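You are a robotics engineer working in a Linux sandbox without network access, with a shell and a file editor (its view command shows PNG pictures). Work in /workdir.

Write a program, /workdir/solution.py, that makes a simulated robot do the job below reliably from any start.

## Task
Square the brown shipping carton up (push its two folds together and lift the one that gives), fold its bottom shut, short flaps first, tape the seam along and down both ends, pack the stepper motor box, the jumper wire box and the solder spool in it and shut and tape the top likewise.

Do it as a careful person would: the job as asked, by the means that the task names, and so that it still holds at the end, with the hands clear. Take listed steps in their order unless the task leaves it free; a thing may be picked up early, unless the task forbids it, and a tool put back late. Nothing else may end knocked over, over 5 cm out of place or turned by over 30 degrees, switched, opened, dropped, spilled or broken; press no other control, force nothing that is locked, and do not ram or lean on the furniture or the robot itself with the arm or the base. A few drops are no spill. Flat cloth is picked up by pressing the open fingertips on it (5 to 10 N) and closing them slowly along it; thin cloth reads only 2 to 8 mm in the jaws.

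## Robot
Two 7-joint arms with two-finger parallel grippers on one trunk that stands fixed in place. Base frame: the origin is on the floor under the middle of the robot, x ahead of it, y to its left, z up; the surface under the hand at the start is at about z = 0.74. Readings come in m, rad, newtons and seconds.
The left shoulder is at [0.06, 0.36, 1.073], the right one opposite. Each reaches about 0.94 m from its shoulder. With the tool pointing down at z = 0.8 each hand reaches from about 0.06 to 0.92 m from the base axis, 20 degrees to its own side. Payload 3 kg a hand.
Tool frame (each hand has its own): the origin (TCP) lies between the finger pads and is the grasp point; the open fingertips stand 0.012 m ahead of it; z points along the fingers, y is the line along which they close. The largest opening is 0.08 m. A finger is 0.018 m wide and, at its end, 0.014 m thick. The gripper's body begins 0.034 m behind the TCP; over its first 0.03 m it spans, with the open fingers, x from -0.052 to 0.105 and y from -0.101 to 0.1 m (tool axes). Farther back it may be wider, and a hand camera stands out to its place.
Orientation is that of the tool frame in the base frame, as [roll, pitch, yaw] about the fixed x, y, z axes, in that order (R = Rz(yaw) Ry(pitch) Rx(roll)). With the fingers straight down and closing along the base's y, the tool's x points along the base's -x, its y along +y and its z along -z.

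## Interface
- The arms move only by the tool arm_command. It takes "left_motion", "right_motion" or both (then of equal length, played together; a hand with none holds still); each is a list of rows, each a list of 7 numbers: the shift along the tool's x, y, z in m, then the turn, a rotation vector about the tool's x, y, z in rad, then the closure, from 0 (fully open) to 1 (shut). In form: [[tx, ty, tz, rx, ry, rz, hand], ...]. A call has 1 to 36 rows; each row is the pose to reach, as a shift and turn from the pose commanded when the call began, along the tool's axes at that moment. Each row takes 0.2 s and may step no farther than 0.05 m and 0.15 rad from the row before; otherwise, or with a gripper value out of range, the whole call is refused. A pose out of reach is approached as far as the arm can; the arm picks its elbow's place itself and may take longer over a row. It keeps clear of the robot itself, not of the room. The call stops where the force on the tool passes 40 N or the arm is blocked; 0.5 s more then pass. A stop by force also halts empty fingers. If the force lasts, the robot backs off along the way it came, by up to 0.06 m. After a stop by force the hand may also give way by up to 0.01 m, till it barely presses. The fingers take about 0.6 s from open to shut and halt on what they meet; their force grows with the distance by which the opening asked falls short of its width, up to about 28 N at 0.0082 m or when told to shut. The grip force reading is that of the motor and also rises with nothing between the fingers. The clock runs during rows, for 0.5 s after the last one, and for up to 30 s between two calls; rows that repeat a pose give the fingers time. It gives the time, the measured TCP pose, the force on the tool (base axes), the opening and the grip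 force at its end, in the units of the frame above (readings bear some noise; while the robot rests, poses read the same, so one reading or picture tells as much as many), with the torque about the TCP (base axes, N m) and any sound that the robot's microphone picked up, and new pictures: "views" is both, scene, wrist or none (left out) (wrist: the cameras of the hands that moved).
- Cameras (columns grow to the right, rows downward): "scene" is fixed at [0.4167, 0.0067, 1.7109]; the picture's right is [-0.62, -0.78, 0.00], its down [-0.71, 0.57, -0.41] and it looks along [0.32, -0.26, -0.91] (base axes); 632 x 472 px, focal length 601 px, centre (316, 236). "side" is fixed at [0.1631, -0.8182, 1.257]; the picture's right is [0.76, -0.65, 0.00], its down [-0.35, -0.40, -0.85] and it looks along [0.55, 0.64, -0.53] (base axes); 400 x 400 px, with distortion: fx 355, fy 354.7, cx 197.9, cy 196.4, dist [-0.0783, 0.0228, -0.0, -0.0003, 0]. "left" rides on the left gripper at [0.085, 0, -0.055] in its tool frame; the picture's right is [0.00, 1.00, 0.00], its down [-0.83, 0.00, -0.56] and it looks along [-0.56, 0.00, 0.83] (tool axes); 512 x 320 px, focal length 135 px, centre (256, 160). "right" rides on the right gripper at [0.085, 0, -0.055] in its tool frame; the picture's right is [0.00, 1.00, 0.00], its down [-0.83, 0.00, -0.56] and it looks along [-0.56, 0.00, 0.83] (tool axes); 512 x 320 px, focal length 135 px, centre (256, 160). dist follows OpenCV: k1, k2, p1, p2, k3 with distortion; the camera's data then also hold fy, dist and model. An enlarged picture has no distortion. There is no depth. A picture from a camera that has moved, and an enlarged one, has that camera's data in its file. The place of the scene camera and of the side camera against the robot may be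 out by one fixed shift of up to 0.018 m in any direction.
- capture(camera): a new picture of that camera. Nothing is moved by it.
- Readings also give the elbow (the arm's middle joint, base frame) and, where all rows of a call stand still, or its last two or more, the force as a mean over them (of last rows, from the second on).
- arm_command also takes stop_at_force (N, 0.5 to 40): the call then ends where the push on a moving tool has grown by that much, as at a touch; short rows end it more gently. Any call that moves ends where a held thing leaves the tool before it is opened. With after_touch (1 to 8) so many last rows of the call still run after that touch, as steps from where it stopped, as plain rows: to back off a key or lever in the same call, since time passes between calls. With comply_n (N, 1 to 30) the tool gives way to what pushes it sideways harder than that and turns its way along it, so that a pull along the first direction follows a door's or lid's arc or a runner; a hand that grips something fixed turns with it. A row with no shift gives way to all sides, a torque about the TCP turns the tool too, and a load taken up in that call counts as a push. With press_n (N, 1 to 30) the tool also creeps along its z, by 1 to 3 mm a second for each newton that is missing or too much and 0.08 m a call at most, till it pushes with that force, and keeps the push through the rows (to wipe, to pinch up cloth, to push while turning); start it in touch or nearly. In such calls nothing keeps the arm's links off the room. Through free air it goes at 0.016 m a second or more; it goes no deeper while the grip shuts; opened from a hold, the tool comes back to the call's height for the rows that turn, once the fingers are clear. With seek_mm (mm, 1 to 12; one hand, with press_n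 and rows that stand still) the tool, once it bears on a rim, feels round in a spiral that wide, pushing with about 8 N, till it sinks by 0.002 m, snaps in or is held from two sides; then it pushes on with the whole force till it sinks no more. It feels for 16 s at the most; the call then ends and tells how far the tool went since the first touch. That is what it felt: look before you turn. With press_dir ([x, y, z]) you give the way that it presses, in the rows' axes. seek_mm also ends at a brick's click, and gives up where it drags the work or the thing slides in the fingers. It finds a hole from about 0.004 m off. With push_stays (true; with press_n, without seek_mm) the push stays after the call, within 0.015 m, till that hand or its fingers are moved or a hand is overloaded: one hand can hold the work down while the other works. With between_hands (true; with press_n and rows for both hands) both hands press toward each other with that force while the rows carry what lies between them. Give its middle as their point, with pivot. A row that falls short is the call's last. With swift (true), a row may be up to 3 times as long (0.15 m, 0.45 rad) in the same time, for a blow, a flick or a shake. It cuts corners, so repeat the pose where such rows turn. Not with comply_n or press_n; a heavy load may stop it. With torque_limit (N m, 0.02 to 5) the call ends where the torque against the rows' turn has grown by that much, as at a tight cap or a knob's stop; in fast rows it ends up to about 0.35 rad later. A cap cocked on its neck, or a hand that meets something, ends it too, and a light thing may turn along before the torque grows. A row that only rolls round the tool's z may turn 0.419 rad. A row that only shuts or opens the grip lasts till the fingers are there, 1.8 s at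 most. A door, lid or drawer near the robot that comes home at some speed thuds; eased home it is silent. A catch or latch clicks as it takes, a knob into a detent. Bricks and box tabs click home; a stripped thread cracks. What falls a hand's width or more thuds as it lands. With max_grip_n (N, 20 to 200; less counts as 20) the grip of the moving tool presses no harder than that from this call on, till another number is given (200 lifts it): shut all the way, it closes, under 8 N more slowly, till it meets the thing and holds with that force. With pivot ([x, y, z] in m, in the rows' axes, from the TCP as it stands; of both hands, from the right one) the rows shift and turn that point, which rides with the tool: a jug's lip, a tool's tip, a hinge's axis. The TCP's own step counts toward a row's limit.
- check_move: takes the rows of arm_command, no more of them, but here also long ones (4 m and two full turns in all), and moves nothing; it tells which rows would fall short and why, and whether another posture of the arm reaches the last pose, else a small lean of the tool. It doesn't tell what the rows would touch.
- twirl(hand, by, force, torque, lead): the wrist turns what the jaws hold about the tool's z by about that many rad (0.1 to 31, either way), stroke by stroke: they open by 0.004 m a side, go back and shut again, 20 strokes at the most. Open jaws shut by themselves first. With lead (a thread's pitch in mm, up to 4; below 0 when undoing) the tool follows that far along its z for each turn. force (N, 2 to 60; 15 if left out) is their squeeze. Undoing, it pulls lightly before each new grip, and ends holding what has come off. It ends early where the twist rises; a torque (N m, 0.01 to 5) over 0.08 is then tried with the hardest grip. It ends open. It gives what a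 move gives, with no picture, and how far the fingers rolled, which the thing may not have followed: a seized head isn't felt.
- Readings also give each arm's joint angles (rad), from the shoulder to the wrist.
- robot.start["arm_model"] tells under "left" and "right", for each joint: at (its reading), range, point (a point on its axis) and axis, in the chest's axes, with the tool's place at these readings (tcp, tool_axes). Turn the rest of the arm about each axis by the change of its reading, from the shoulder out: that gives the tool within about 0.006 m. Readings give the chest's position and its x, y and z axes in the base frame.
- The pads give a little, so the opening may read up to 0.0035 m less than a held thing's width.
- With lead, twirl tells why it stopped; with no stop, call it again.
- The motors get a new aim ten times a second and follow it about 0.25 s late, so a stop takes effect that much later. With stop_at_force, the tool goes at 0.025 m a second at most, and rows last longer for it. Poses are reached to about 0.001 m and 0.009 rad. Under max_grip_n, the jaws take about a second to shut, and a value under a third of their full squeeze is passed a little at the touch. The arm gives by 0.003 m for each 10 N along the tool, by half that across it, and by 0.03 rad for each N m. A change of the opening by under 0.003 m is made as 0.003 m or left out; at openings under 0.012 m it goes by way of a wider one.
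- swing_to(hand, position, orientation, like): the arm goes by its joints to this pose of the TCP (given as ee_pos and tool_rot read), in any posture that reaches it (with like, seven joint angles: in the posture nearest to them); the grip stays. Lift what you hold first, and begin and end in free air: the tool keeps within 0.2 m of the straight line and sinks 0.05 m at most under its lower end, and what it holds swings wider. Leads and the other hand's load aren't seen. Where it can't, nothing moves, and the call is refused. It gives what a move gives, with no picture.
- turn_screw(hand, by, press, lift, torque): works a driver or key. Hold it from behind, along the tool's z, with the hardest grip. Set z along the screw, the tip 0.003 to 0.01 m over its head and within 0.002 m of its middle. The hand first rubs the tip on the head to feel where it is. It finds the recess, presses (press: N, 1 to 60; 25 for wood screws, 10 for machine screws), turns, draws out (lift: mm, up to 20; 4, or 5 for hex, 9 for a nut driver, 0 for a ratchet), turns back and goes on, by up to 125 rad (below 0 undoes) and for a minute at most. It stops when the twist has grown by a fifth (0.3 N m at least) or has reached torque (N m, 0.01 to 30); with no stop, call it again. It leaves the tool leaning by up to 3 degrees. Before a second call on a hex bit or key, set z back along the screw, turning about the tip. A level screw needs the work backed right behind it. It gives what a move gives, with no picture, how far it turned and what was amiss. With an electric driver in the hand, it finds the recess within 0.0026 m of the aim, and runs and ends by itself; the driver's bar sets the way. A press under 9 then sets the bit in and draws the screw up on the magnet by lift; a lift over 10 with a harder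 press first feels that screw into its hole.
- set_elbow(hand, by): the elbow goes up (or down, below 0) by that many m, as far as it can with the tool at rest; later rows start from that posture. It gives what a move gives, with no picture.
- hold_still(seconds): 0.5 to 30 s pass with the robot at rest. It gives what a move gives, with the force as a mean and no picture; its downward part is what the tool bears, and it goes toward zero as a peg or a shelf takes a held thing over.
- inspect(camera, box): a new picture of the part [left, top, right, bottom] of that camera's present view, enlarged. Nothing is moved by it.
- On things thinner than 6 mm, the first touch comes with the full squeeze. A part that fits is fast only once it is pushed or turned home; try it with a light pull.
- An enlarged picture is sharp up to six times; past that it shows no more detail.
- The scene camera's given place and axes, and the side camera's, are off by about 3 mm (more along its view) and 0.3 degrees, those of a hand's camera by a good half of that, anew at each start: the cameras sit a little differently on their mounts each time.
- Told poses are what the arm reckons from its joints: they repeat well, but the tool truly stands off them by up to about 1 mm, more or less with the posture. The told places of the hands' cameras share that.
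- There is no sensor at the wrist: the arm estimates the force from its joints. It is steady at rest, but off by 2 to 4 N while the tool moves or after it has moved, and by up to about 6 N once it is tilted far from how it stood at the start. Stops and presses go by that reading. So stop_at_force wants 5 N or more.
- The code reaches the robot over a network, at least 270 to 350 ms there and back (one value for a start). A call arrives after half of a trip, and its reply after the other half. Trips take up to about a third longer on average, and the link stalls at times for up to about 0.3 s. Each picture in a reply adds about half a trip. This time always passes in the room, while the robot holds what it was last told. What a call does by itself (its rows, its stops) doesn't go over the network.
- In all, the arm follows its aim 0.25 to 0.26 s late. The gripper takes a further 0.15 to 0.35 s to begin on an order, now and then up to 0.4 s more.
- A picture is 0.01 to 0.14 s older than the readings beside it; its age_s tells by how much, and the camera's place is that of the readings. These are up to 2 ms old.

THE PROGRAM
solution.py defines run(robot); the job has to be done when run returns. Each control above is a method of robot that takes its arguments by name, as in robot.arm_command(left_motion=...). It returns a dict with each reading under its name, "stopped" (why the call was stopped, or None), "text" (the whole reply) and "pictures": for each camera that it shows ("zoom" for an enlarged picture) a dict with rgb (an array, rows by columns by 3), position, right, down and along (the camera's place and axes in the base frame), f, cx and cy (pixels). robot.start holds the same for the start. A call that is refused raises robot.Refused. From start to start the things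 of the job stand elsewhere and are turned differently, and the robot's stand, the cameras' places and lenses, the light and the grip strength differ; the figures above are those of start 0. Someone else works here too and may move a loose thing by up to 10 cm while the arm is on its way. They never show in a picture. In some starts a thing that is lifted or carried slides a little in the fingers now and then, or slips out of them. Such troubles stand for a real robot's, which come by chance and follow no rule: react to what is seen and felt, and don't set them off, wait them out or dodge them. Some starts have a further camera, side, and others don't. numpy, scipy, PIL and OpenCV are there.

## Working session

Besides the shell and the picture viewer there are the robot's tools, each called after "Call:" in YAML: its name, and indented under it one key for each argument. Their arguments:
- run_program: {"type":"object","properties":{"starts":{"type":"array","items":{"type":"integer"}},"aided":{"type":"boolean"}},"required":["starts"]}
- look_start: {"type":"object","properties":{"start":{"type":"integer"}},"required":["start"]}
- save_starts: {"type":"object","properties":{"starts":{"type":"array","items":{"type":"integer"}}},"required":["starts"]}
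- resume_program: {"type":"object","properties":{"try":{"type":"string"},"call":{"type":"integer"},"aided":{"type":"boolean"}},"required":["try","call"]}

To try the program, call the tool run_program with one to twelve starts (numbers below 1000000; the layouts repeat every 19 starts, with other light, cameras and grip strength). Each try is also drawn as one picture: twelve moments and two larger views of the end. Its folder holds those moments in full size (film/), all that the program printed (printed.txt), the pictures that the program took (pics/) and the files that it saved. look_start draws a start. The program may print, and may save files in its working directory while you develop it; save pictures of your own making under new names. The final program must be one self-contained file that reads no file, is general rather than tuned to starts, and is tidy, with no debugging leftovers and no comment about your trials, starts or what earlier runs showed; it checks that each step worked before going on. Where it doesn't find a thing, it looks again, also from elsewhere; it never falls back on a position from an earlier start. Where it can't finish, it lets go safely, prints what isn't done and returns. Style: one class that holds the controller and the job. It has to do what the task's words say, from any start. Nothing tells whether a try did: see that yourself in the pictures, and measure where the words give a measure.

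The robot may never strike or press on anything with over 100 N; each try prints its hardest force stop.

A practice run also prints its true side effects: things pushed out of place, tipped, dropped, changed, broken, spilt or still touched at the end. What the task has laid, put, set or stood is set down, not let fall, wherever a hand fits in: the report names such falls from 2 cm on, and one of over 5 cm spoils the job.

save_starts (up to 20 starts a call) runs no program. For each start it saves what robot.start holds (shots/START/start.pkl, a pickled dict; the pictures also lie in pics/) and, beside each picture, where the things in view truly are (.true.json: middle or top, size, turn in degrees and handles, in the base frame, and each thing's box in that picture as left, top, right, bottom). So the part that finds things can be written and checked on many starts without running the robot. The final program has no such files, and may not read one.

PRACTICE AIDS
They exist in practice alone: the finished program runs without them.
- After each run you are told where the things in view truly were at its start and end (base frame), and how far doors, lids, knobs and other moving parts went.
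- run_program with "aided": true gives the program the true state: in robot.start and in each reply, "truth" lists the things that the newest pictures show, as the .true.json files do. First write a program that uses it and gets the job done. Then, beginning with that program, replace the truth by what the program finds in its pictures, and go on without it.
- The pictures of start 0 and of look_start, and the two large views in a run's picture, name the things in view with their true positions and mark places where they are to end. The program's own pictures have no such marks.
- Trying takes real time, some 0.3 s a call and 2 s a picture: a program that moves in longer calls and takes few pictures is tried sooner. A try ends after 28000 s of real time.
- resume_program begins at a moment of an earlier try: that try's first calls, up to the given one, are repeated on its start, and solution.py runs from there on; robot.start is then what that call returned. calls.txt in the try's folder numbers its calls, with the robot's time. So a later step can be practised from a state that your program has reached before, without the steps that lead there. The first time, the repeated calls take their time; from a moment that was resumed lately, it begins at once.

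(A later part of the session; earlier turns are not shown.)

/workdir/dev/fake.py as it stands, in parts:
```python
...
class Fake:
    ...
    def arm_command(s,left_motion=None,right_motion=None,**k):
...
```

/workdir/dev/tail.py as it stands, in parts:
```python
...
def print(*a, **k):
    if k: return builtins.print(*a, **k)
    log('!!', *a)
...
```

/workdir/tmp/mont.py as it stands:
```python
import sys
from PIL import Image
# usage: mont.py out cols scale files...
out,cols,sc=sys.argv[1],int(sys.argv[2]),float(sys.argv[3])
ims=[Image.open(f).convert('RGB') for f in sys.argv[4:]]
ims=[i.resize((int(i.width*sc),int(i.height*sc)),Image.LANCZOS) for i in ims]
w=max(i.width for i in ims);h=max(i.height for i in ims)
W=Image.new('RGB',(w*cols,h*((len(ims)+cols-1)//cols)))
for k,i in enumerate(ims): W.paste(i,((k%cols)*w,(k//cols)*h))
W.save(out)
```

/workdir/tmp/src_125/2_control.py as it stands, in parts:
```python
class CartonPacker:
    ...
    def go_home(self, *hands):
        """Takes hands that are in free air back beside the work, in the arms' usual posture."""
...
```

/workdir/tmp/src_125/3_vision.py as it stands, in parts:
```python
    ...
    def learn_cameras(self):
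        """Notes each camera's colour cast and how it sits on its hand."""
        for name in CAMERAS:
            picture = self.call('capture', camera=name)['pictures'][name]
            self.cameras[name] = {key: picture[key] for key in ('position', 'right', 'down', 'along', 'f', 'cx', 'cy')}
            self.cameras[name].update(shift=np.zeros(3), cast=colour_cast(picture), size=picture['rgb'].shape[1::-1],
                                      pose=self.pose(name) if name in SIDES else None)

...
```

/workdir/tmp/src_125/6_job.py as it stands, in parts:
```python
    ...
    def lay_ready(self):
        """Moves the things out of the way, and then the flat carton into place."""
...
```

```bash
cd /workdir; ls runs/125_start1037 | head; cat runs/125_start1037/printed.txt | head -20; sed -n 95,175p runs/125_start1037/calls.txt | cut -c1-200
```

```text
calls.txt
film
film.png
pics
printed.txt
solution.py
Starting over, since a move was cut short (stopped in row 2 (right hand): the force on the tool passed its limit at 40 N (the readings are from after the stop); the commanded pose is now the measured one).
Starting over, since a move was cut short (stopped in row 10 (right hand): the held thing left the tool; the commanded pose is now the measured one).
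95 132.9 s inspect
96 135.8 s arm_command
97 139.9 s arm_command
98 141.5 s arm_command
99 143.1 s swing_to
100 143.4 s inspect
101 143.9 s inspect
102 144.5 s inspect
103 145.1 s inspect
104 145.6 s inspect
105 146.2 s inspect
106 146.7 s inspect
107 147.4 s inspect
108 147.9 s inspect
109 152.7 s arm_command
110 153.0 s inspect
111 153.6 s inspect
112 154.0 s inspect
113 156.5 s arm_command
114 160.4 s arm_command
115 162.0 s arm_command
116 164.6 s arm_command
117 166.6 s swing_to
118 171.3 s swing_to
119 171.7 s inspect
120 172.1 s inspect
121 172.7 s inspect
122 173.2 s inspect
123 173.7 s inspect
124 174.3 s inspect
125 174.8 s inspect
126 175.4 s inspect
127 176.0 s inspect
128 179.7 s arm_command
129 180.0 s inspect
130 180.5 s inspect
131 181.0 s inspect
132 183.4 s arm_command
133 188.0 s arm_command
134 189.4 s arm_command
135 191.1 s arm_command
136 193.8 s swing_to
137 196.7 s swing_to
138 197.0 s inspect
139 197.5 s inspect
140 198.1 s inspect
141 198.6 s inspect
142 199.1 s inspect
143 199.7 s inspect
144 200.2 s inspect
145 200.9 s inspect
146 201.4 s inspect
147 205.2 s arm_command
148 205.5 s inspect
149 206.0 s inspect
150 206.5 s inspect
151 208.8 s arm_command
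152 209.9 s arm_command
153 212.4 s arm_command
154 214.2 s arm_command
155 217.0 s swing_to
156 220.0 s swing_to
157 220.3 s inspect
158 220.9 s inspect
159 221.3 s inspect
160 222.0 s inspect
161 222.5 s inspect
162 223.2 s inspect
163 223.7 s inspect
164 224.2 s inspect
165 224.9 s inspect
166 225.4 s inspect
167 226.1 s inspect
168 226.6 s inspect
169 230.4 s arm_command
170 230.7 s inspect
171 231.2 s inspect
172 231.7 s inspect
173 234.1 s arm_command
174 235.4 s arm_command
175 238.0 s arm_command
```

```bash
cd /workdir; ls runs/125_start1037/pics | sed -n 1,400p | grep -E '^(1[0-7][0-9])' | grep png | tr '\n' ' '; cat dev/build.sh; cat dev/j.py; cat dev/final.sh; grep -n "def flat_path" -A22 src/*.py
```

```text
100_zoom.png 101_zoom.png 102_zoom.png 103_zoom.png 104_zoom.png 105_zoom.png 108_zoom.png 109_zoom.png 110_zoom.png 116_zoom.png 117_zoom.png 118_zoom.png 119_zoom.png 120_zoom.png 121_zoom.png 122_zoom.png 123_zoom.png 125_zoom.png 127_zoom.png 128_zoom.png 129_zoom.png 138_zoom.png 139_zoom.png 140_zoom.png 141_zoom.png 142_zoom.png 143_zoom.png 144_zoom.png 145_zoom.png 147_zoom.png 149_zoom.png 150_zoom.png 151_zoom.png 159_zoom.png 160_zoom.png 161_zoom.png 163_zoom.png 164_zoom.png 165_zoom.png 166_zoom.png 167_zoom.png 168_zoom.png 170_zoom.png 171_zoom.png 172_zoom.png #!/bin/bash
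# build.sh exp.py [try call] : dev build of solution.py
cd /workdir
python3 - "$@" <<'P'
import sys,glob,pickle
s=''.join(open(f).read() for f in sorted(glob.glob('src/[0-9]_*.py')))
R={}
if len(sys.argv)>2:
    st=pickle.load(open(sorted(glob.glob(f'runs/{sys.argv[2]}*/states.pkl'),key=len)[0],'rb')); n=int(sys.argv[3]); R={'n':n,'state':st[n]}
s+=f'\n\nRESUME={R!r}\n'+open('dev/tail.py').read()+open(sys.argv[1]).read()
open('solution.py','w').write(s); compile(s,'s','exec')
P
def main(b): b.job()
#!/bin/bash
cd /workdir; cat src/[0-9]_*.py src/7_run.txt > solution.py; python3 -m py_compile solution.py; wc solution.py
src/0_head.py:184:def flat_path(centre, angle):
src/0_head.py-185-    """The flat carton's poses on its way into place: drawn clear, turned, then pushed in."""
src/0_head.py-186-    turn = wrap(90 - angle)
src/0_head.py-187-    if abs(turn) < 8 and np.linalg.norm(centre - FLAT_PLACE) < 0.03:
src/0_head.py-188-        return [(centre, angle), (FLAT_PLACE, angle + turn)]
src/0_head.py-189-    turned = [(TURNING_PLACE, angle + np.clip(turn, -80, 80) * part) for part in np.linspace(0, 1, 13)]
src/0_head.py-190-    return ([(place, angle) for place in np.linspace(centre, TURNING_PLACE, 4)[:-1]] + turned
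src/0_head.py-191-            + [(FLAT_PLACE, angle + turn)] * int(abs(turn) <= 80))
src/0_head.py-192-
src/0_head.py-193-
src/0_head.py-194-def gun_grip(place, yaw):
src/0_head.py-195-    return place + rot(Z, yaw) @ GUN_GRIP + Z * GUN_RESTS[0][2]
src/0_head.py-196-
src/0_head.py-197-
src/0_head.py-198-def gun_pose(top, yaw, along, height, tilt, wind=0.0, aside=0.0, shorter=0.0):
src/0_head.py-199-    """The hand's pose that brings the hanging gun's roller to a point, given from the middle of the carton's top.
src/0_head.py-200-
src/0_head.py-201-    The hand is wound on about its grip, so that the jaws press the roller on a wall like a spring.
src/0_head.py-202-    """
src/0_head.py-203-    held = rot(Z, yaw) @ np.column_stack([-Z, X, -Y]) @ rot(Z, tilt)
src/0_head.py-204-    roller = top + rot(Z, yaw) @ np.array([along, aside, height])
src/0_head.py-205-    return roller + held @ (GUN_GRIP - GUN_ROLLER + X * shorter), held @ rot(Z, wind) @ down(0, GUN_LEAN)
src/0_head.py-206-
```

```bash
cd /workdir; cat src/2_control.py
```

```text
class CartonPacker:
    """Controller and job. A waypoint is (position, axes, closure, speed); None or nothing keeps a part."""

    def __init__(self, robot):
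        self.robot = robot
        self.reading = robot.start
        self.aim = {hand: self.pose(hand) for hand in SIDES}
        self.closure = {hand: 1 - self.gap(hand) / OPENING for hand in SIDES}
        self.loaded, self.heard = set(), ''                     # the hands that hold a thing; the sounds so far
        self.cameras, self.views = {}, []
        self.sought, self.found, self.screens = None, None, ()  # the model fitted last, its parameters, what hides it
        self.flat = self.lying = self.carton = None             # the carton's last known pose in each of its states
        self.gun = self.gun_home = self.taped = None            # taped is the rim whose seam was done last
        self.items, self.flat_lane = {}, []                     # the things still to pack; the room that the flat carton needs
        self.taken = self.brought = None                        # the last grasp; the thing carried to the carton last

    # ------------------------------------------------------------------ controller

    def call(self, control, **arguments):
        reply = getattr(self.robot, control)(**arguments)
        if 'left_ee_pos' in reply:
            self.reading = reply
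        self.heard += ''.join(line for line in reply['text'].split('\n') if line.startswith('heard'))
        return reply

    def pose(self, hand):
        angles = self.reading[hand + '_tool_rot']
        return np.array(self.reading[hand + '_ee_pos']), Rotation.from_euler('xyz', angles).as_matrix()

    def gap(self, hand):
        return self.reading[hand + '_finger_gap']

    def force(self, hand):
        return np.array(self.reading[hand + '_force'])

    def rows(self, paths, speed, turn):
        """Cuts the hands' paths into rows of equal timing."""
        now = {hand: (*self.aim[hand], self.closure[hand]) for hand in paths}
        rows = {hand: [] for hand in paths}
        for index in range(max(map(len, paths.values()))):
            steps, goals = 1, {}
            for hand, path in paths.items():
                given = (*path[min(index, len(path) - 1)], None, None, None)
                goal = tuple(old if new is None else new for old, new in zip(now[hand], given))
                twist = Rotation.from_matrix(now[hand][1].T @ goal[1]).as_rotvec()
                length = np.linalg.norm(goal[0] - now[hand][0]) / min(0.2 * (given[3] or speed), 0.049)
                steps = max(steps, int(np.ceil(max(length, np.linalg.norm(twist) / min(0.2 * turn, 0.148)) - 0.001)))
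                goals[hand] = goal, twist
            for hand, (goal, twist) in goals.items():
                position, axes, _ = now[hand]
                for part in np.arange(1, steps + 1) / steps:
                    turned = axes @ Rotation.from_rotvec(twist * part).as_matrix()
                    rows[hand].append((position + (goal[0] - position) * part, turned, goal[2]))
                now[hand] = goal
        return rows

    def move(self, left=None, right=None, speed=0.24, turn=0.74, may_stop=False, **options):
        """Moves through waypoints. Tells whether it got there; a stop raises unless may_stop."""
        paths = {hand: path if isinstance(path, list) else [path]
                 for hand, path in (('left', left), ('right', right)) if path is not None}
        rows = self.rows(paths, speed, turn)
        for first in range(0, max(map(len, rows.values())), 36):
            motions = {}
            for hand in paths:
                origin, base = self.aim[hand]
                motions[hand + '_motion'] = [
                    np.r_[base.T @ (position - origin), Rotation.from_matrix(base.T @ axes).as_rotvec(),
                          np.clip(closure, 0, 1)].tolist() for position, axes, closure in rows[hand][first:first + 36]]
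            reply = self.call('arm_command', **motions, **options)
            for hand in paths:
                position, axes, self.closure[hand] = rows[hand][first:first + 36][-1]
                self.aim[hand] = position, axes
            self.loaded -= {hand for hand in paths if 'left the tool' in (reply['stopped'] or '')}
            short = [hand for hand in paths if 'out of reach' in reply['text'] and not self.has_arrived(hand)]
            self.aim.update({hand: self.pose(hand) for hand in (SIDES if reply['stopped'] else short)})
            if (reply['stopped'] or short) and may_stop:
                return False
            if reply['stopped'] or short:
                raise RuntimeError(f'a move was cut short ({reply["stopped"] or "a pose is out of reach"})')
        return True

    def has_arrived(self, hand):
        position, axes = (np.linalg.norm(told - aimed) for told, aimed in zip(self.pose(hand), self.aim[hand]))
        return position < 0.004 and axes < 0.04

    def move_both(self, pairs, **options):
        return self.move([pair[0] for pair in pairs], [pair[1] for pair in pairs], **options)

    def move_hand(self, hand, path, **options):
        return self.move(**{hand: path}, **options)

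    def shifted(self, hand, shift):
        return (self.aim[hand][0] + shift,)

    def seize(self, hand, force):
        self.move_hand(hand, [(None, None, 1)] * 2, max_grip_n=force)
        self.loaded.add(hand)

    def release(self, hand, closure):
        self.loaded.discard(hand)
        self.move_hand(hand, [(None, None, closure)] * 2)

    def holds(self, hand):
        return hand in self.loaded and self.gap(hand) > 0.012

    def carry(self, hand, path):
        """Moves a hand that holds a thing, and makes sure that the thing comes along."""
        if self.holds(hand):
            self.move_hand(hand, path)
        if not self.holds(hand):
            raise RuntimeError('the thing is no longer in the fingers')

    def swing(self, hand, position, axes, like):
        angles = Rotation.from_matrix(axes).as_euler('xyz')
        reply = self.call('swing_to', hand=hand, position=position.tolist(), orientation=angles.tolist(), like=like)
        self.aim[hand] = position, axes
        if reply['stopped']:
            self.aim = {hand: self.pose(hand) for hand in SIDES}
            raise RuntimeError(f'a swing was cut short ({reply["stopped"]})')

    def go_home(self, *hands):
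        """Takes hands that are in free air back beside the work, in the arms' usual posture."""
        hands = [hand for hand in hands or SIDES if np.linalg.norm(self.aim[hand][0] - HOME[hand]) > 0.005]
        if hands:
            self.move(**{hand: ((self.aim[hand][0] + HOME[hand]) / 2 * (X + Y) + max(self.aim[hand][0][2], 1.03) * Z, None, 0)
                         for hand in hands})
        for hand in hands:
            try:
                self.swing(hand, HOME[hand], down(0), POSTURE[hand])
            except self.robot.Refused:
                self.move_hand(hand, self.turning(hand, HOME[hand], 0))

    def reach_in(self, hand, path):
        """Moves one hand while the other makes room for it."""
        self.move(**{name: path if name == hand else (HOME[name] + Y * side * 0.2,) for name, side in SIDES.items()})

    def yaw(self, hand):
        closing = self.aim[hand][1] @ Y
        return hand_yaw(hand, np.degrees(np.arctan2(-closing[0], closing[1])))

    def turning(self, hand, position, yaw, lean=0.0, first_lean=0.0, start=None):
        """Waypoints to a pose with the fingers down, turning the way that the wrist allows."""
        start, first, last = self.aim[hand][0] if start is None else start, self.yaw(hand), hand_yaw(hand, yaw)
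        parts = np.linspace(0, 1, 2 + int(abs(last - first) / 60))[1:]
        return [(start + (position - start) * part, down(first + (last - first) * part, first_lean + (lean - first_lean) * part))
                for part in parts]
```

```bash
cd /workdir; P=runs/125_start1037/pics; ls $P | grep png | sed -n 60,110p | tr '\n' ' '; cat dev/tail.py; python3 tmp/mont.py tmp/a.jpg 4 0.5 $P/108_zoom.png $P/109_zoom.png $P/110_zoom.png $P/127_zoom.png $P/128_zoom.png $P/129_zoom.png $P/149_zoom.png $P/150_zoom.png $P/151_zoom.png $P/170_zoom.png $P/171_zoom.png $P/172_zoom.png
```

```text
117_zoom.png 118_zoom.png 119_zoom.png 120_zoom.png 121_zoom.png 122_zoom.png 123_zoom.png 125_zoom.png 127_zoom.png 128_zoom.png 129_zoom.png 138_zoom.png 139_zoom.png 140_zoom.png 141_zoom.png 142_zoom.png 143_zoom.png 144_zoom.png 145_zoom.png 147_zoom.png 149_zoom.png 150_zoom.png 151_zoom.png 159_zoom.png 160_zoom.png 161_zoom.png 163_zoom.png 164_zoom.png 165_zoom.png 166_zoom.png 167_zoom.png 168_zoom.png 170_zoom.png 171_zoom.png 172_zoom.png 181_zoom.png 182_zoom.png 183_zoom.png 184_zoom.png 185_zoom.png 186_zoom.png 187_zoom.png 188_zoom.png 189_zoom.png 190_zoom.png 191_zoom.png 192_zoom.png 194_zoom.png 195_zoom.png 196_zoom.png 211_zoom.png 

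# ======================= development harness =======================
import sys, re, pickle, traceback
np.set_printoptions(precision=4, suppress=True, linewidth=200)
LOG = open('log.txt', 'w')
def log(*a): print(*a, file=LOG, flush=True)
A = np.array; CAP = 760
class Dev(CartonPacker):
    def __init__(s, robot):
        s.T = {}; s.stage_no = 0; s.n = RESUME.get('n', 0); s.states = {}; s.pend = None
        super().__init__(robot)
        s.__dict__.update(pickle.loads(RESUME['state']) if RESUME else {})
        if RESUME and 'gun_home' not in pickle.loads(RESUME['state']): s.gun = None
        s.note(robot.start)
        for c in s.cameras.values(): c.setdefault('shift', np.zeros(3))
    def note(s, o):
        for t in o.get('truth', []) or []: s.T[t['name'].replace('brown shipping carton', 'c')] = dict(t, n=s.n)
    def save(s):
        s.states[s.n] = pickle.dumps({k: v for k, v in s.__dict__.items() if k not in ('robot', 'reading', 'T', 'n', 'states', 'pend', 'views', 'sought', 'vlog') and not callable(v)})
        if s.pend:
            tag, hs, o = s.pend; s.pend = None
            extra = [re.sub(r'out of reach, approached as far as the arm can: row \d+', 'out of reach', l)[:140] for l in o['text'].split('\n') if l and not l.startswith(('time_s', 'left_', 'right_', 'chest', 'left joints', 'right joints', 'stops so far'))]
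            out = f"#{s.n} t{o['time_s']:.0f} {tag}"
            for h in hs:
                e = np.round((s.pose(h)[0] - s.aim[h][0]) * 1000).astype(int); q = A(o[h + '_joint angles'])
                lo, hi = A(s.robot.start.get('arm_model', LIM)[h]['range']).T if False else LIM
                m = np.minimum(q - lo, hi - q)
                out += f" |{h[0]} e{e.tolist()} F{np.round(o[h + '_force']).astype(int).tolist()}" + (f" gap{o[h + '_finger_gap'] * 1000:.1f}" if o[h + '_grasp_force'] > 5 else '') + (f" LIM q{np.round(q, 2).tolist()}" if m.min() < .15 else '')
            log(out.replace(', ', ','), *extra)
    def call(s, control, **k):
        s.save(); s.n += 1
        if s.n == RESUME.get("n", 0) + CAP: raise SystemError('call cap')
        try: o = super().call(control, **k)
        except Exception as e:
            log('#', s.n, 'REFUSED', control, str(e)[:300]); raise
        if o.get('pictures'): s.note(o); Dev.lastpic = list(o['pictures'].values())[0]['rgb']
        if control in ('arm_command', 'swing_to'):
            tag = [f.name for f in traceback.extract_stack() if f.name not in ('call', 'real', 'move', 'move_both', 'move_hand', 'carry', 'swing', 'grip', '<listcomp>', '<lambda>')][-1]
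            s.pend = (tag[:12], [h for h in SIDES if h + '_motion' in k or k.get('hand') == h], o)
        return o
    def finish(s):
        s.save(); pickle.dump(s.states, open('states.pkl', 'wb'))
    def peek(s, *cams, tag=''):
        n0 = s.n + 1
        for c in cams or ('scene',): s.call('capture', camera=c)
        new = {k: t for k, t in s.T.items() if t['n'] >= n0}
        log('   PEEK', s.n, tag, ' '.join(''.join(w[0] for w in k.split()[1:]) + ':%.0f' % t['now'] for k, t in sorted(new.items()) if 'now' in t),
            *[f"{k[:8]}:{t.get('centre', t.get('top'))} y{t.get('yaw')}" + (f" t{t['tilt']}" if t.get('tilt') else '') for k, t in new.items() if k == 'c inside' or ('I' in tag and k in SIZES) or ('G' in tag and 'tape' in k)])
        return new
    def true_flat(s):
        new = s.peek('scene')
        if 'c back wall' not in new: new.update(s.peek('right', 'left'))
        a = A(new['c back wall']['pivot']); u = unit(np.cross(A(new['c back wall']['axis']) * [1, 1, 0], Z)); a[2] = TABLE
        log('   flat', a + .185 * u, np.degrees(np.arctan2(u[1], u[0])))
        return a + 0.185 * u, np.degrees(np.arctan2(u[1], u[0]))
    def true_box(s, near, tag=''):
        t = s.peek('scene', tag=tag)['c inside']
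        return A([*t['top'][:2], TABLE]), near + wrap(t['yaw'] - near, 180)
    def true_side(s):
        new = s.peek('scene'); t = new['c inside']; a = wrap(t['yaw'] + 90, 180)
        c = A([*t['top'][:2], TABLE]) + rot(Z, a) @ A([.045, -.0765 * cos(180 - s.T['c back wall']['now']), 0])
        log('   side', c, a); return c, a
    def zoom(s, cam, p, size):
        if cam in SIDES or not hasattr(s, 'cam_' + cam):
            c = s.call('capture', camera=cam)['pictures'][cam]; setattr(s, 'cam_' + cam, dict(c, rgb=np.zeros(c['rgb'].shape[:2] + (0,))))
        c = getattr(s, 'cam_' + cam)
        d = A(p) - c['position']; z = d @ c['along']; u = c['cx'] + c['f'] * (d @ c['right']) / z; v = c['cy'] + c['f'] * (d @ c['down']) / z; r = c['f'] * size / z / 2
        H, W = c['rgb'].shape[:2]
        return s.call('inspect', camera=cam, box=[int(max(0, u - r)), int(max(0, v - r)), int(min(W, u + r)), int(min(H, v + r))])
    def tr(s, model, found):
        """truth against a fit"""
        T = {k: t for k, t in s.T.items() if t['n'] >= s.n - 2}; fn = getattr(model, 'func', model).__name__
        try:
            if fn == 'resting_gun':
                w = T['red tape gun']; name = GUN; per = 360; d = A(w['centre']) - w['handles'][0]; yaw = w['yaw']
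                if found[3] == 180: yaw = np.degrees(np.arctan2(d[1], d[0])) + 10.9
                t = (*(w['handles'][0] + rot(Z, yaw) @ rot(Y, -found[4]) @ rot(X, found[3]) @ A([.125, .029, 0]))[:2], yaw); extra = f" tilt{w['tilt']} dz{d[2] * 1e3:.0f}" if w['tilt'] or found[3] else ''
            elif fn == 'placed':
                name = [k for k, v in [*LOOKS.items(), *HUES.items()] if v is model.args[0]][0]
                if name == FLAT:
                    w = T['c back wall']; a = A(w['pivot']); u = unit(np.cross(A(w['axis']) * [1, 1, 0], Z)); t = (*(a + .185 * u)[:2], np.degrees(np.arctan2(u[1], u[0]))); per = 180
                elif name == ON_END: return name
                else: w = T[name]; t = (*w['centre'][:2], w['yaw'] - 90); per = 1 if name == SPOOL else 360
                extra = f" tilt{w['tilt']}" if w.get('tilt') else ''
            else:
                name = fn[:8]; per = 180; extra = ' T ' + ' '.join(''.join(w[0] for w in k.split()[1:]) + ':%.0f' % t['now'] for k, t in sorted(T.items()) if 'now' in t and (k == 'c back wall' or abs(t['now']) > 1.5 and 'flap' in k and abs(t['now'] - 90) > .7))
                ws = [t for k, t in T.items() if 'wall' in k]; b = T['c back wall']; c = T['c']
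                t = (*((A(b['centre']) + c['centre']) / 2)[:2], c['yaw'])
            return f"{name[:8]} err({(found[0] - t[0]) * 1e3:.0f},{(found[1] - t[1]) * 1e3:.0f},{wrap(found[2] - t[2], per):.1f}){extra}"
        except KeyError:
            if fn == 'resting_gun': return GUN
            if fn != 'placed' and 'c inside' in T:
                w = T['c inside']; return f"{name} err~({(found[0] - w['top'][0]) * 1e3:.0f},{(found[1] - w['top'][1]) * 1e3:.0f},{wrap(found[2] - w['yaw'], 180):.1f}){extra}"
            return name[:8] + (extra if fn != 'placed' else '')
    def measure(s, model, guess, steps, cameras, screens=()):
        f, q = super().measure(model, guess, steps, cameras, screens)
        who = traceback.extract_stack()[-2].name
        log(f"   m{s.n} {who[:4]} {''.join(c[0] for c in cameras)} q{q * 100:.0f} ({f[0]:.3f},{f[1]:.3f},{','.join('%.0f' % v for v in f[2:])}) d{np.hypot(*(f[:2] - np.atleast_2d(guess)[0][:2])) * 1e3:.0f}", s.tr(model, f))
        if os.environ.get('DRAW', '1'):
            ims = []
            for v in s.views:
                im = np.ascontiguousarray(v['rgb'][..., ::-1]); im[v['free'] == 0] //= 2
                for _, parts in model(*f): cv2.drawContours(im, cv2.findContours(silhouette(v, parts), cv2.RETR_LIST, cv2.CHAIN_APPROX_NONE)[0], -1, (0, 255, 255), 1)
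                ims.append(cv2.resize(im, (400, 250)))
            if ims: cv2.imwrite(f'm{s.n:03d}.jpg', np.hstack(ims))
        return f, q
    def search(s, model, rest, steps, camera, *a):
        f, q = super().search(model, rest, steps, camera, *a)
        log(f"   s{s.n} {camera} q{q * 100:.0f}", '' if f is None else f"({f[0]:.3f},{f[1]:.3f},{','.join('%.0f' % v for v in f[2:])}) " + s.tr(model, f)); return f, q
    def job(s, last=99):
        if not s.cameras: s.go_home(); s.learn_cameras()
        st = s.stages()
        for i in range(s.stage_no, min(last, len(st))):
            s.stage_no = i; s.save(); log(f'== {i} {st[i][0]} @{s.n} t{s.reading["time_s"]:.0f}'); s.see_through(st[i][1])
        s.stage_no = i + 1; s.go_home(); log('== DONE', s.n)
import os, builtins
def print(*a, **k):
    if k: return builtins.print(*a, **k)
    log('!!', *a)
LIM = A([[-2.86, -1.73, -2.86, 0.1, -2.86, -0.58, -3.65], [2.86, 1.73, 2.86, 3.04, 2.86, 3.12, 2.08]])
def run(robot):
    b = Dev(robot)
    try: main(b)
    except Exception:
        log(traceback.format_exc()[-500:]); b.peek('scene', 'left', 'right', tag='IG')
    finally: b.finish()
_cg = CartonPacker.carry_gun
def _cg2(s, path):
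    try: _cg(s, path)
    finally:
        if s.reading.get('pictures', {}).get('right') is not None or True:
            p = getattr(s, 'lastpic', None)
            if p is not None:
                g = p[..., 1]; r, c = g.shape; log('   gunsit', np.median(g[:r // 2, c * 2 // 5:c * 3 // 5]), round(g.mean() / 3))
Dev.carry_gun = _cg2
```

View /workdir/tmp/a.jpg

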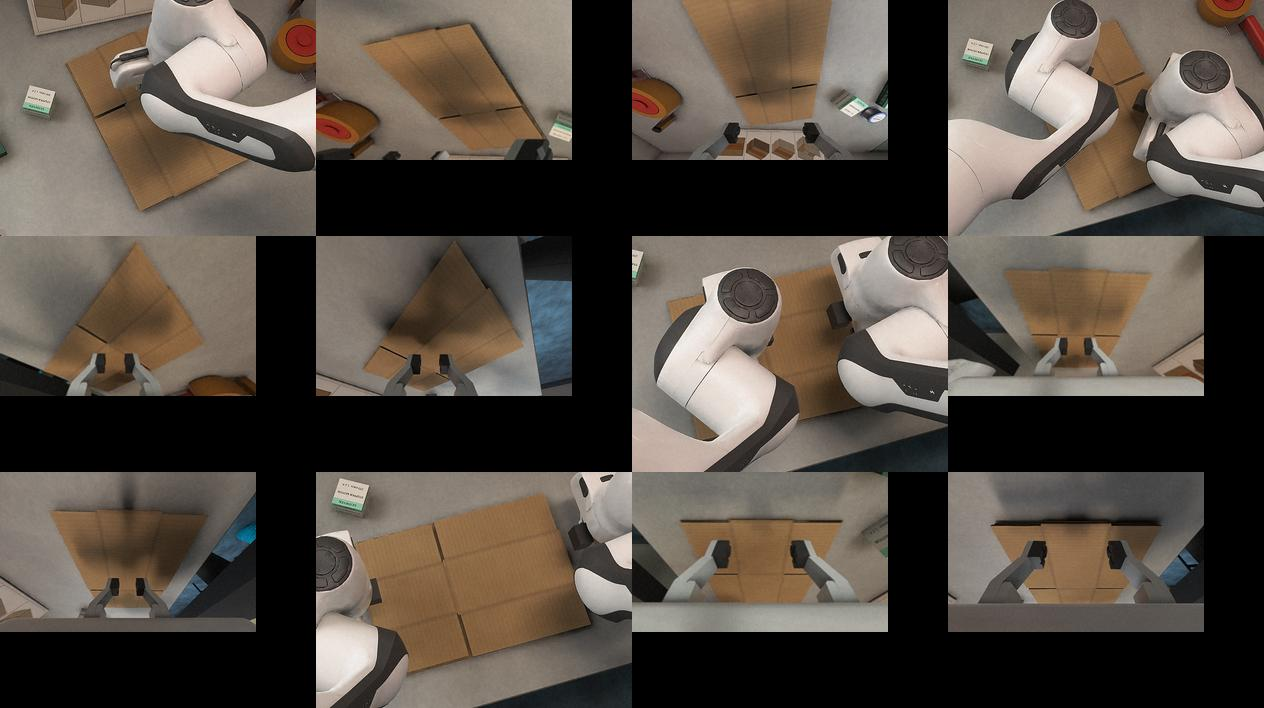

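```bash
cd /workdir; for d in runs/104_* runs/105_* runs/123_* runs/119_*; do [ -f $d/log.txt ] && { echo -n "$(basename $d): "; grep turn_flat $d/log.txt | grep -v 'F\[[-0-9]*,[-0-9]*,-\?[0-4]\].*F\[[-0-9]*,[-0-9]*,-\?[0-4]\]' | sed -E 's/#[0-9]+ t[0-9]+ turn_flat//; s/ e\[[-0-9,]*\]//g' | tr '\n' ';'; echo; }; done | cut -c1-260
```

```text
104_start100:  |l F[-1,1,8] |r F[-5,-4,13]; |l F[-1,-4,8] |r F[-2,-6,13];
104_start102:  |l F[-2,2,7] |r F[-2,-2,12]; |l F[1,-4,6] |r F[0,-4,11];
104_start105:  |l F[-2,4,4] |r F[-3,-2,12]; |l F[0,-3,3] |r F[-1,-6,11];
104_start106:  |l F[-1,4,7] |r F[-4,-4,14]; |l F[1,-2,8] |r F[0,-8,12];
104_start107:  |l F[0,2,8] |r F[-4,-1,13]; |l F[1,-5,7] |r F[1,-5,10];
104_start110:  |l F[-2,3,10] |r F[-2,0,11]; |l F[0,-3,10] |r F[-1,-7,14];
104_start112:  |l F[-2,4,11] |r F[-3,-2,15]; |l F[3,3,11] |r F[-4,-5,12]; |l F[-2,3,9] |r F[-3,-2,11]; |l F[-2,-4,8] |r F[-1,-5,12];
104_start113:  |l F[-4,2,8] |r F[-2,0,13]; |l F[0,-4,4] |r F[-2,-6,12];
104_start78:  |l F[-2,1,7] |r F[-2,-1,9]; |l F[0,-3,4] |r F[2,-6,11];
104_start92:  |l F[-2,4,7] |r F[-4,-2,16]; |l F[-1,0,9] |r F[-2,-9,13];
104_start95:  |l F[0,0,6] |r F[-1,0,11]; |l F[0,-4,5] |r F[0,-4,14];
104_start99:  |l F[-2,1,7] |r F[-4,-1,14]; |l F[-1,-5,6] |r F[0,-6,12];
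105_start110:  |l F[-3,2,11] |r F[-5,0,10]; |l F[1,-3,9] |r F[-3,-4,10];
105_start114:  |l F[-2,3,10] |r F[-5,-3,14]; |l F[-1,-6,8] |r F[1,-8,13];
105_start115:  |l F[-1,4,11] |r F[-2,-3,15]; |l F[1,5,10] |r F[-4,-5,14]; |l F[-2,2,10] |r F[-5,-2,14]; |l F[-1,-1,7] |r F[-2,-7,10];
105_start99:  |l F[-2,0,7] |r F[-2,0,14]; |l F[-1,-4,6] |r F[0,-5,12];
123_start13:  |l F[-3,1,7] |r F[-5,-2,16]; |l F[0,-4,2] |r F[-2,-4,11];
123_start18:  |l F[0,5,8] |r F[-5,-2,13]; |l F[0,0,6] |r F[-2,-8,13];
123_start3:  |l F[-3,2,7] |r F[-5,-1,15]; |l F[-2,-4,4] |r F[-1,-5,11];
123_start6:  |l F[-3,4,8] |r F[-5,-1,15]; |l F[-2,-4,6] |r F[0,-4,10];
119_start1:  |l F[-2,1,10] |r F[-2,-5,15]; |l F[2,1,7] |r F[-5,-5,12]; |l F[0,0,7] |r F[-4,-3,13]; |l F[1,-4,8] |r F[0,-6,10];
119_start11:  |l F[-2,2,10] |r F[-6,-2,17]; |l F[0,2,8] |r F[-4,-5,12]; |l F[-3,2,9] |r F[-3,0,12]; |l F[-3,-1,10] |r F[0,-6,11];
119_start12:  |l F[-2,2,8] |r F[-2,-2,12]; |l F[2,-5,5] |r F[-1,-3,11];
119_start14:  |l F[-1,2,5] |r F[-2,-1,11]; |l F[1,-2,5] |r F[-2,-6,13];
119_start15:  |l F[-2,1,6] |r F[-3,-2,13]; |l F[1,-3,5] |r F[-2,-6,13];
119_start4:  |l F[-2,2,9] |r F[-4,-1,14]; |l F[1,-4,6] |r F[-1,-5,10];
119_start8:  |l F[-2,1,7] |r F[-4,-1,17]; |l F[0,-3,5] |r F[0,-6,9];
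119_start9:  |l F[-4,3,7] |r F[-4,-1,12]; |l F[-1,-2,6] |r F[1,-6,9];
```

```bash
cd /workdir; cat > dev/r1037.py <<'E'
def main(b):
    b.learn_cameras()
    b.items={}
    b.find_items=lambda *a,**k: None
    b.in_the_way=lambda: []
    b.lay_ready()
    b.go_home()
E
dev/build.sh dev/r1037.py; cat dev/s.sh
```

```text
#!/bin/bash
# short log of the newest try
cd /workdir; d=$(ls -d runs/[0-9]* | sort | tail -1); echo $d; grep -avE '^#.*(go_home|release|seize|locate)|gunsit' $d/log.txt | sed -E 's/\|[lr] e\[-?[01],-?[01],-?[01]\]//g; s/ tape gun//; s/Starting over, since //' | cut -c1-${2:-130} | head -${1:-45}
```

Call:
resume_program:
  try: "125_start1037"
  call: 137
  aided: true

```text
start 1037: the program ran to its end; ended at 203 s after 10 calls; force stops 0; side effects: none; picture: runs/126_start1037/film.png
truly, at the start (base frame, m): stepper motor box middle [0.608, 0.18, 0.764], turned -20.0 degrees; brown shipping carton inside top [0.755, -0.093, 0.818], turned -169.0 degrees; jumper wire box middle [0.584, 0.08, 0.755], turned -69.0 degrees; solder spool middle [0.774, 0.15, 0.755], turned -118.0 degrees; brown shipping carton back top flap middle [0.632, -0.252, 0.751], turned to 0.0 degrees (shut 90.0, open 0.0); brown shipping carton back wall middle [0.616, -0.164, 0.751], turned to 178.0 degrees (shut 90.0, open 0.0); brown shipping carton right wall middle [0.581, -0.171, 0.744], turned to 2.0 degrees (shut 90.0, open 0.0); red tape gun middle [0.706, -0.508, 0.769], turned 8.0 degrees; purple resistor block middle [0.712, 0.518, 0.765], turned -90.0 degrees; brown shipping carton front top flap middle [0.78, -0.224, 0.742], turned to 0.0 degrees (shut 90.0, open 0.0); brown shipping carton right bottom flap middle [0.566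, -0.087, 0.744], turned to -0.0 degrees (shut 90.0, open 0.0); brown shipping carton back bottom flap middle [0.6, -0.077, 0.751], turned to 0.0 degrees (shut 90.0, open 0.0); brown shipping carton left top flap middle [0.814, -0.214, 0.748], turned to 0.0 degrees (shut 90.0, open 0.0); blue resistor block middle [0.782, 0.518, 0.765], turned -90.0 degrees; transistor block middle [0.712, 0.57, 0.766], turned -90.0 degrees; brown shipping carton left wall middle [0.798, -0.13, 0.748], turned to 2.0 degrees (shut 90.0, open 0.0)
truly, at the end (base frame, m): brown shipping carton middle [0.556, -0.01, 0.742], turned -90.0 degrees; stepper motor box middle [0.76, 0.081, 0.764], turned 60.0 degrees; brown shipping carton inside top [0.511, -0.01, 0.818], turned -90.0 degrees; jumper wire box middle [0.721, 0.21, 0.755], turned -75.0 degrees; solder spool middle [0.82, 0.21, 0.755], turned -103.0 degrees; brown shipping carton right bottom flap middle [0.471, -0.195, 0.744], turned to -0.0 degrees (shut 90.0, open 0.0); brown shipping carton back bottom flap middle [0.467, -0.16, 0.751], turned to 0.0 degrees (shut 90.0, open 0.0); brown shipping carton right wall middle [0.556, -0.196, 0.744], turned to 2.0 degrees (shut 90.0, open 0.0); brown shipping carton back wall middle [0.556, -0.16, 0.751], turned to 178.0 degrees (shut 90.0, open 0.0); brown shipping carton left bottom flap middle [0.471, 0.025, 0.748], turned to 0.3 degrees (shut 90.0, open 0.0); brown shipping carton left wall middle [0.556, 0.025, 0.748], turned to 2.0 degrees (shut 90.0, open 0.0); brown shipping carton back top flap middle [0.644, -0.16, 0.751], turned to 0.5 degrees (shut 90.0, open 0.0); brown shipping carton front bottom flap middle [0.467, -0.01, 0.742], turned to 0.0 degrees (shut 90.0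, open 0.0); brown shipping carton left top flap middle [0.641, 0.025, 0.748], turned to 0.0 degrees (shut 90.0, open 0.0)
truly, parts that move: brown shipping carton back top flap turns from 90 (shut) to 0 (open) degrees: 0 at the start, 0 to 0.5 on the way, 0.5 at the end; brown shipping carton back wall turns from 90 (shut) to 0 (open) degrees: 178 at the start, 178 to 178 on the way, 178 at the end; brown shipping carton right wall turns from 90 (shut) to 0 (open) degrees: 2 at the start, 2 to 2 on the way, 2 at the end; brown shipping carton front top flap turns from 90 (shut) to 0 (open) degrees: 0 at the start, 0 to 0 on the way, 0 at the end; brown shipping carton right bottom flap turns from 90 (shut) to 0 (open) degrees: -0 at the start, -0 to -0 on the way, -0 at the end; brown shipping carton back bottom flap turns from 90 (shut) to 0 (open) degrees: 0 at the start, 0 to 0 on the way, 0 at the end; brown shipping carton left top flap turns from 90 (shut) to 0 (open) degrees: 0 at the start, 0 to 0 on the way, 0 at the end; brown shipping carton left wall turns from 90 (shut) to 0 (open) degrees: 2 at the start, 2 to 2 on the way, 2 at the end
```

```bash
cd /workdir; cat runs/126_start1037/log.txt | cut -c1-170; cat runs/126_start1037/calls.txt | tail -12; cat tmp/p11_b.txt | grep -c .; grep FAIL tmp/p11_b.txt
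```

```text
#4 t199 locate |l e[0,0,0] F[1,2,2] |r e[0,-1,0] F[1,1,0]
   s5 scene q97 (0.566,-0.092,90) flat car err(10,-7,0.1)
   s6 left q98 (0.554,-0.088,90) flat car err(-2,-3,0.0)
   s7 right q98 (0.557,-0.086,90) flat car err(1,-1,0.2)
   m9 meas lr q97 (0.555,-0.087,90) d2 flat car err(-1,-2,0.1)
   m10 alig s q97 (0.565,-0.091,90) d10 flat car err(9,-6,-0.2)
136 193.8 s swing_to
137 196.7 s swing_to
138 197.0 s capture
139 197.5 s capture
140 198.0 s capture
141 199.2 s arm_command
142 199.5 s capture
143 200.2 s capture
144 200.7 s capture
145 201.2 s inspect
146 201.7 s inspect
147 202.2 s inspect
1
```

```bash
cd /workdir; sed -n 1,75p src/0_head.py
```

```text
"""Square up a flat shipping carton, tape its bottom, pack three things in it and tape its top."""
from contextlib import suppress
from functools import cache, partial
from itertools import permutations, product

import cv2
import numpy as np
from scipy.optimize import minimize
from scipy.spatial.transform import Rotation

X, Y, Z = np.eye(3)
TABLE = 0.74
SIDES = {'left': 1, 'right': -1}
CAMERAS = ('scene', *SIDES)

# The carton, measured between the middles of its walls (m).
LENGTH, WIDTH, HEIGHT, FLAP, CARD = 0.223, 0.153, 0.101, 0.075, 0.003
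FLAT_LENGTH, FLAT_WIDTH = 0.37, 0.25
RIM_BOTTOM_UP, RIM_UPRIGHT = TABLE + 0.177, TABLE + 0.103      # height of the long flaps' creases
SPREAD = -55.0                                                  # their angle when they have been bent outwards

# The tape gun lying on its plate: origin in the middle of its roll, x towards the roller.
GUN_GRIP, GUN_ROLLER, ROLLER_RADIUS = np.array([-0.075, -0.029, 0.0]), np.array([0.111, -0.0595, 0.0]), 0.012
GUN_LEAN = -17.0                                                # of the hand, so that the handle's tail bears against it
GUN_RESTS = [(0, 0, 0.029), (90, 6, 0.06), (180, 0, 0.029),     # turn about the handle, pitch, height
             (270, -47, 0.055), (270, -25, 0.054), (270, 0, 0.054), (270, 23, 0.054)]
CLEARING, GUN_YAW = np.array([0.6, -0.47, TABLE]), 5.0          # where there is room to turn the gun
GUN_WAY = np.array([0.55, -0.41, 0.97])                         # where it is hung upright, the wrist clear of the room's wall
TAIL = 0.045                                                    # the roller's way on an end wall, which stops short of its middle

# The things to pack: size along the jaws, between them and upwards; the turn that leaves them alike.
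JUMPER, SPOOL, STEPPER = 'jumper wire box', 'solder spool', 'stepper motor box'
GUN, FLAT, ON_END = 'tape gun', 'flat carton', 'carton on its end'
SIZES = {JUMPER: (0.105, 0.048, 0.030), SPOOL: (0.054, 0.054, 0.030), STEPPER: (0.050, 0.056, 0.048)}
SYMMETRY = {JUMPER: 180, SPOOL: 15, STEPPER: 90}
SURE = {JUMPER: 0.7, SPOOL: 0.45, STEPPER: 0.68, GUN: 0.6}      # the likeness from which a thing counts as seen
# They are stacked in the carton's middle, the only part that a hand can reach down into:
# place across the carton, height of what they stand on, lean of the hand.
STACK = {JUMPER: (0.008, 0.0035, 25), SPOOL: (0.034, 0.0335, 27), STEPPER: (-0.027, 0.0335, 4)}
GRIP_DEPTH, CARRY_HEIGHT, LEANS = 0.006, TABLE + 0.245, (25, 15, 0, 35)
PARKING = {JUMPER: (0.78, 0.2), SPOOL: (0.68, 0.205), STEPPER: (0.74, 0.06)}

# The hand, and where both arms work well together.
TIP, FINGER_WIDTH, FINGER_THICKNESS, OPENING = 0.012, 0.018, 0.014, 0.08
HAND = np.array([(0, side * y, z, radius) for side in (1, -1) for y, z, radius in (     # as balls, in its own axes
    (0.047, 0.004, 0.01), (0.053, -0.016, 0.013), (0.088, -0.048, 0.015),
    (0.075, -0.062, 0.029), (0.045, -0.062, 0.029), (0.015, -0.062, 0.029))]
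    + [(-0.038, 0, -0.06, 0.016), (0.087, 0.02, -0.055, 0.022), (0.087, -0.02, -0.055, 0.022)]
    + [(0, 0, z, 0.05) for z in (-0.12, -0.16, -0.2, -0.24)])
SHOULDER, UPPER_ARM, FOREARM, FOREARM_BULGE = np.array([0.06, 0.36, 1.073]), 0.326, 0.393, 0.075
WRIST, WRIST_OFFSET = 0.207, 0.088
STIFFNESS = 2700.0                                              # N per m that the arm gives
TURNING_PLACE, FLAT_PLACE = np.array([0.55, -0.15, TABLE]), np.array([0.555, -0.085, TABLE])
STATION, STATION_YAW = np.array([0.58, -0.04, TABLE]), 22.0
TAPING_PLACE = STATION + X * 0.015                              # the right elbow bends no further
OPEN_CARTON = [(STATION, STATION_YAW, size) for size in ((0.23, 0.16, 0.177), (0.23, 0.28, 0.15))]      # body, spread flaps
BENCH = np.array([0.65, -0.31, TABLE]), 0, (0.8, 1.28, 0.1)     # where things are sought
BACKDROP_X, BACKDROP_Y = 0.8, 0.15                              # the instruction card leans beyond this corner
HOME = {'left': np.array([0.45, 0.25, 1.08]), 'right': np.array([0.45, -0.33, 1.08])}
LOOKOUTS = {'left': [(0.45, 0.25, 1.08), (0.62, 0.1, 1.1), (0.33, 0.36, 1.12)],
            'right': [(0.45, -0.33, 1.08), (0.5, -0.56, 1.05), (0.33, -0.42, 1.12), (0.7, -0.12, 1.08)]}
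POSTURE = {'left': [-0.1, -0.45, -0.1, 2.5, 0.0, 1.1, -0.2], 'right': [0.0, -0.5, 0.05, 2.5, 0.0, 1.1, 0.05]}


def unit(vector):
    return vector / np.linalg.norm(vector, axis=-1, keepdims=True)


def rot(axis, degrees):
    return cv2.Rodrigues(unit(axis) * np.radians(degrees))[0]


def sin(degrees):
    return np.sin(np.radians(degrees))
```

```bash
cd /workdir; P=runs/125_start1037/pics; python3 tmp/mont.py tmp/a.jpg 4 0.5 $P/138_zoom.png $P/139_zoom.png $P/140_zoom.png $P/141_zoom.png $P/159_zoom.png $P/160_zoom.png $P/161_zoom.png $P/163_zoom.png; ls $P | grep -E '^1(3|4)' | tr '\n' ' '; ls runs/126_start1037/pics
```

```text
138_zoom.json 138_zoom.png 139_zoom.json 139_zoom.png 140_zoom.json 140_zoom.png 141_zoom.json 141_zoom.png 142_zoom.json 142_zoom.png 143_zoom.json 143_zoom.png 144_zoom.json 144_zoom.png 145_zoom.json 145_zoom.png 147_zoom.json 147_zoom.png 149_zoom.json 149_zoom.png 163_scene.json
163_scene.png
164_left.json
164_left.png
165_right.json
165_right.png
167_scene.json
167_scene.png
168_left.json
168_left.png
169_right.json
169_right.png
170_zoom.json
170_zoom.png
171_zoom.json
171_zoom.png
172_zoom.json
172_zoom.png
```

View /workdir/tmp/a.jpg

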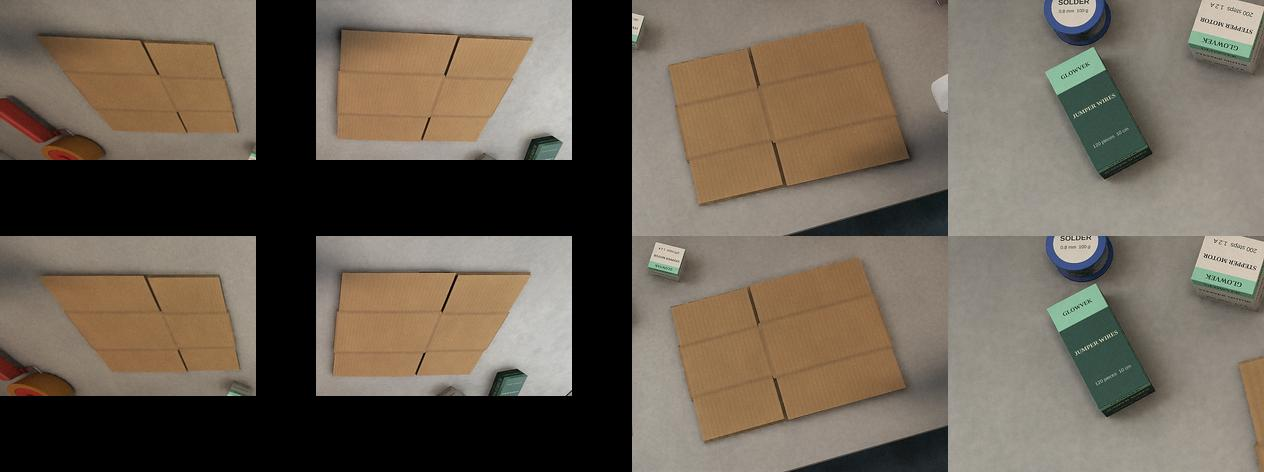

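```bash
cd /workdir; for d in runs/104_* runs/105_* runs/119_*; do [ -f $d/log.txt ] && { echo -n "$(basename $d): "; grep -a square_up $d/log.txt | sed -n 2,5p | sed -E 's/#[0-9]+ t[0-9]+ square_up//; s/ e\[[-0-9,]*\]//g; s/ F//g' | tr '\n' ';'; echo; }; done | cut -c1-200
```

```text
104_start100:  |l[-1,5,3] |r[2,-5,0]; |l[-3,27,6] |r[1,-28,2]; |l[-2,27,6] |r[0,-28,1]; |l[2,3,-1] |r[0,-5,2];
104_start102:  |l[-1,5,0] |r[0,-3,1]; |l[-1,25,4] |r[0,-26,2]; |l[-1,26,4] |r[1,-26,3]; |l[1,5,-2] |r[1,-4,3];
104_start105:  |l[-1,5,-1] |r[1,-6,-1]; |l[-1,27,3] |r[-1,-29,2]; |l[0,27,2] |r[0,-27,2]; |l[-2,2,-5] |r[0,-4,2];
104_start106:  |l[1,4,0] |r[0,-5,1]; |l[-1,24,4] |r[0,-26,2]; |l[-1,26,3] |r[-1,-24,2]; |l[1,4,1] |r[0,-5,2];
104_start107:  |l[3,5,-1] |r[2,-3,0]; |l[0,25,2] |r[2,-24,1]; |l[0,25,2] |r[0,-24,2]; |l[2,3,-2] |r[-1,-5,5];
104_start110:  |l[-2,5,4] |r[-2,-4,2]; |l[-2,25,8] |r[1,-26,1]; |l[-2,25,8] |r[0,-24,3]; |l[2,3,2] |r[-1,-4,1];
104_start112:  |l[0,4,1] |r[2,-6,2]; |l[-3,24,5] |r[1,-27,3]; |l[-3,25,5] |r[0,-26,4]; |l[0,2,-2] |r[2,-4,2];
104_start113:  |l[-2,6,2] |r[0,-6,0]; |l[-4,26,8] |r[1,-28,3]; |l[-3,26,6] |r[2,-28,1]; |l[-1,3,-1] |r[0,-5,3];
104_start78:  |l[0,5,-1] |r[0,-6,0]; |l[-3,26,4] |r[-1,-28,1]; |l[-2,26,4] |r[-1,-27,2]; |l[1,2,-3] |r[0,-5,1];
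104_start92:  |l[-2,7,2] |r[1,-8,1]; |l[-2,29,6] |r[0,-28,3]; |l[-2,28,5] |r[1,-29,2]; |l[0,4,-2] |r[1,-5,2];
104_start95:  |l[0,5,-1] |r[1,-4,-1]; |l[-2,25,4] |r[2,-26,1]; |l[-2,25,3] |r[1,-25,1]; |l[-1,4,-3] |r[1,-3,3];
104_start99:  |l[-1,5,1] |r[0,-6,1]; |l[-2,24,5] |r[1,-27,2]; |l[-2,25,4] |r[2,-27,3]; |l[-1,4,-1] |r[2,-4,2];
105_start110:  |l[-2,5,3] |r[0,-3,1]; |l[-5,28,8] |r[1,-25,2]; |l[-4,28,7] |r[1,-25,3]; |l[0,3,3] |r[0,-5,4];
105_start114:  |l[-1,4,0] |r[0,-5,2]; |l[-3,22,4] |r[1,-25,2]; |l[-2,25,4] |r[2,-24,2]; |l[0,2,-2] |r[1,-6,2];
105_start115:  |l[-1,4,1] |r[1,-3,1]; |l[-3,26,6] |r[1,-26,3]; |l[-2,26,4] |r[-1,-25,2]; |l[-2,3,-1] |r[1,-5,3];
105_start99:  |l[-2,4,1] |r[0,-6,0]; |l[-1,25,6] |r[-1,-28,2]; |l[-1,26,6] |r[1,-27,2]; |l[-1,3,-1] |r[0,-5,2];
119_start1:  |l[1,2,-2] |r[0,-7,-1]; |l[-1,22,4] |r[0,-26,0]; |l[1,24,4] |r[-1,-25,2]; |l[1,2,-4] |r[0,-7,3];
119_start11:  |l[-1,7,3] |r[-1,-4,2]; |l[-1,27,8] |r[-2,-26,2]; |l[0,27,6] |r[0,-25,3]; |l[-2,4,-1] |r[-1,-3,1];
119_start12:  |l[1,5,0] |r[0,-5,0]; |l[-2,27,5] |r[-1,-27,2]; |l[-1,27,4] |r[-1,-27,1]; |l[-1,4,-4] |r[-1,-4,1];
119_start14:  |l[-2,6,-2] |r[0,-4,-1]; |l[-3,27,2] |r[0,-24,-2]; |l[-1,28,1] |r[0,-26,-1]; |l[-1,4,-4] |r[-1,-5,1];
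119_start15:  |l[-1,5,-1] |r[0,-6,0]; |l[-2,28,4] |r[-1,-28,3]; |l[-2,28,4] |r[-1,-27,2]; |l[-1,5,-2] |r[-4,-11,10];
119_start4:  |l[0,7,1] |r[-1,-6,-1]; |l[0,26,5] |r[-1,-26,-2]; |l[0,28,6] |r[-2,-24,2]; |l[1,4,-1] |r[-2,-5,3];
119_start8:  |l[-1,4,-1] |r[0,-4,-2]; |l[-3,26,5] |r[-1,-26,-2]; |l[-2,28,6] |r[0,-25,-1]; |l[0,4,-2] |r[1,-5,1];
119_start9:  |l[-1,6,-2] |r[1,-4,0]; |l[-2,27,2] |r[0,-25,2]; |l[-1,28,2] |r[0,-26,2]; |l[1,4,-2] |r[-1,-4,2];
```

```bash
cd /workdir; cat > solution.py <<'E'
import numpy as np
def run(robot):
    def show(t,o): print(t,o['stopped'],np.round(o['left_force']),np.round(o['right_force']),o['left_ee_pos'],o['right_ee_pos'])
    show('start',robot.start)
    for n in (3,3,3,5,5,8):
        rows=[[-0.0097*(k+1)/n,0,0,0,0,0,0.3] for k in range(n)]
        o=robot.arm_command(left_motion=rows,right_motion=rows); show(n,o)
        if o['stopped']: break
        rows=[[0.0097*(k+1)/3,0,0,0,0,0,0.3] for k in range(3)]
        show('back',robot.arm_command(left_motion=rows,right_motion=rows))
E
```

```text
(no output)
```

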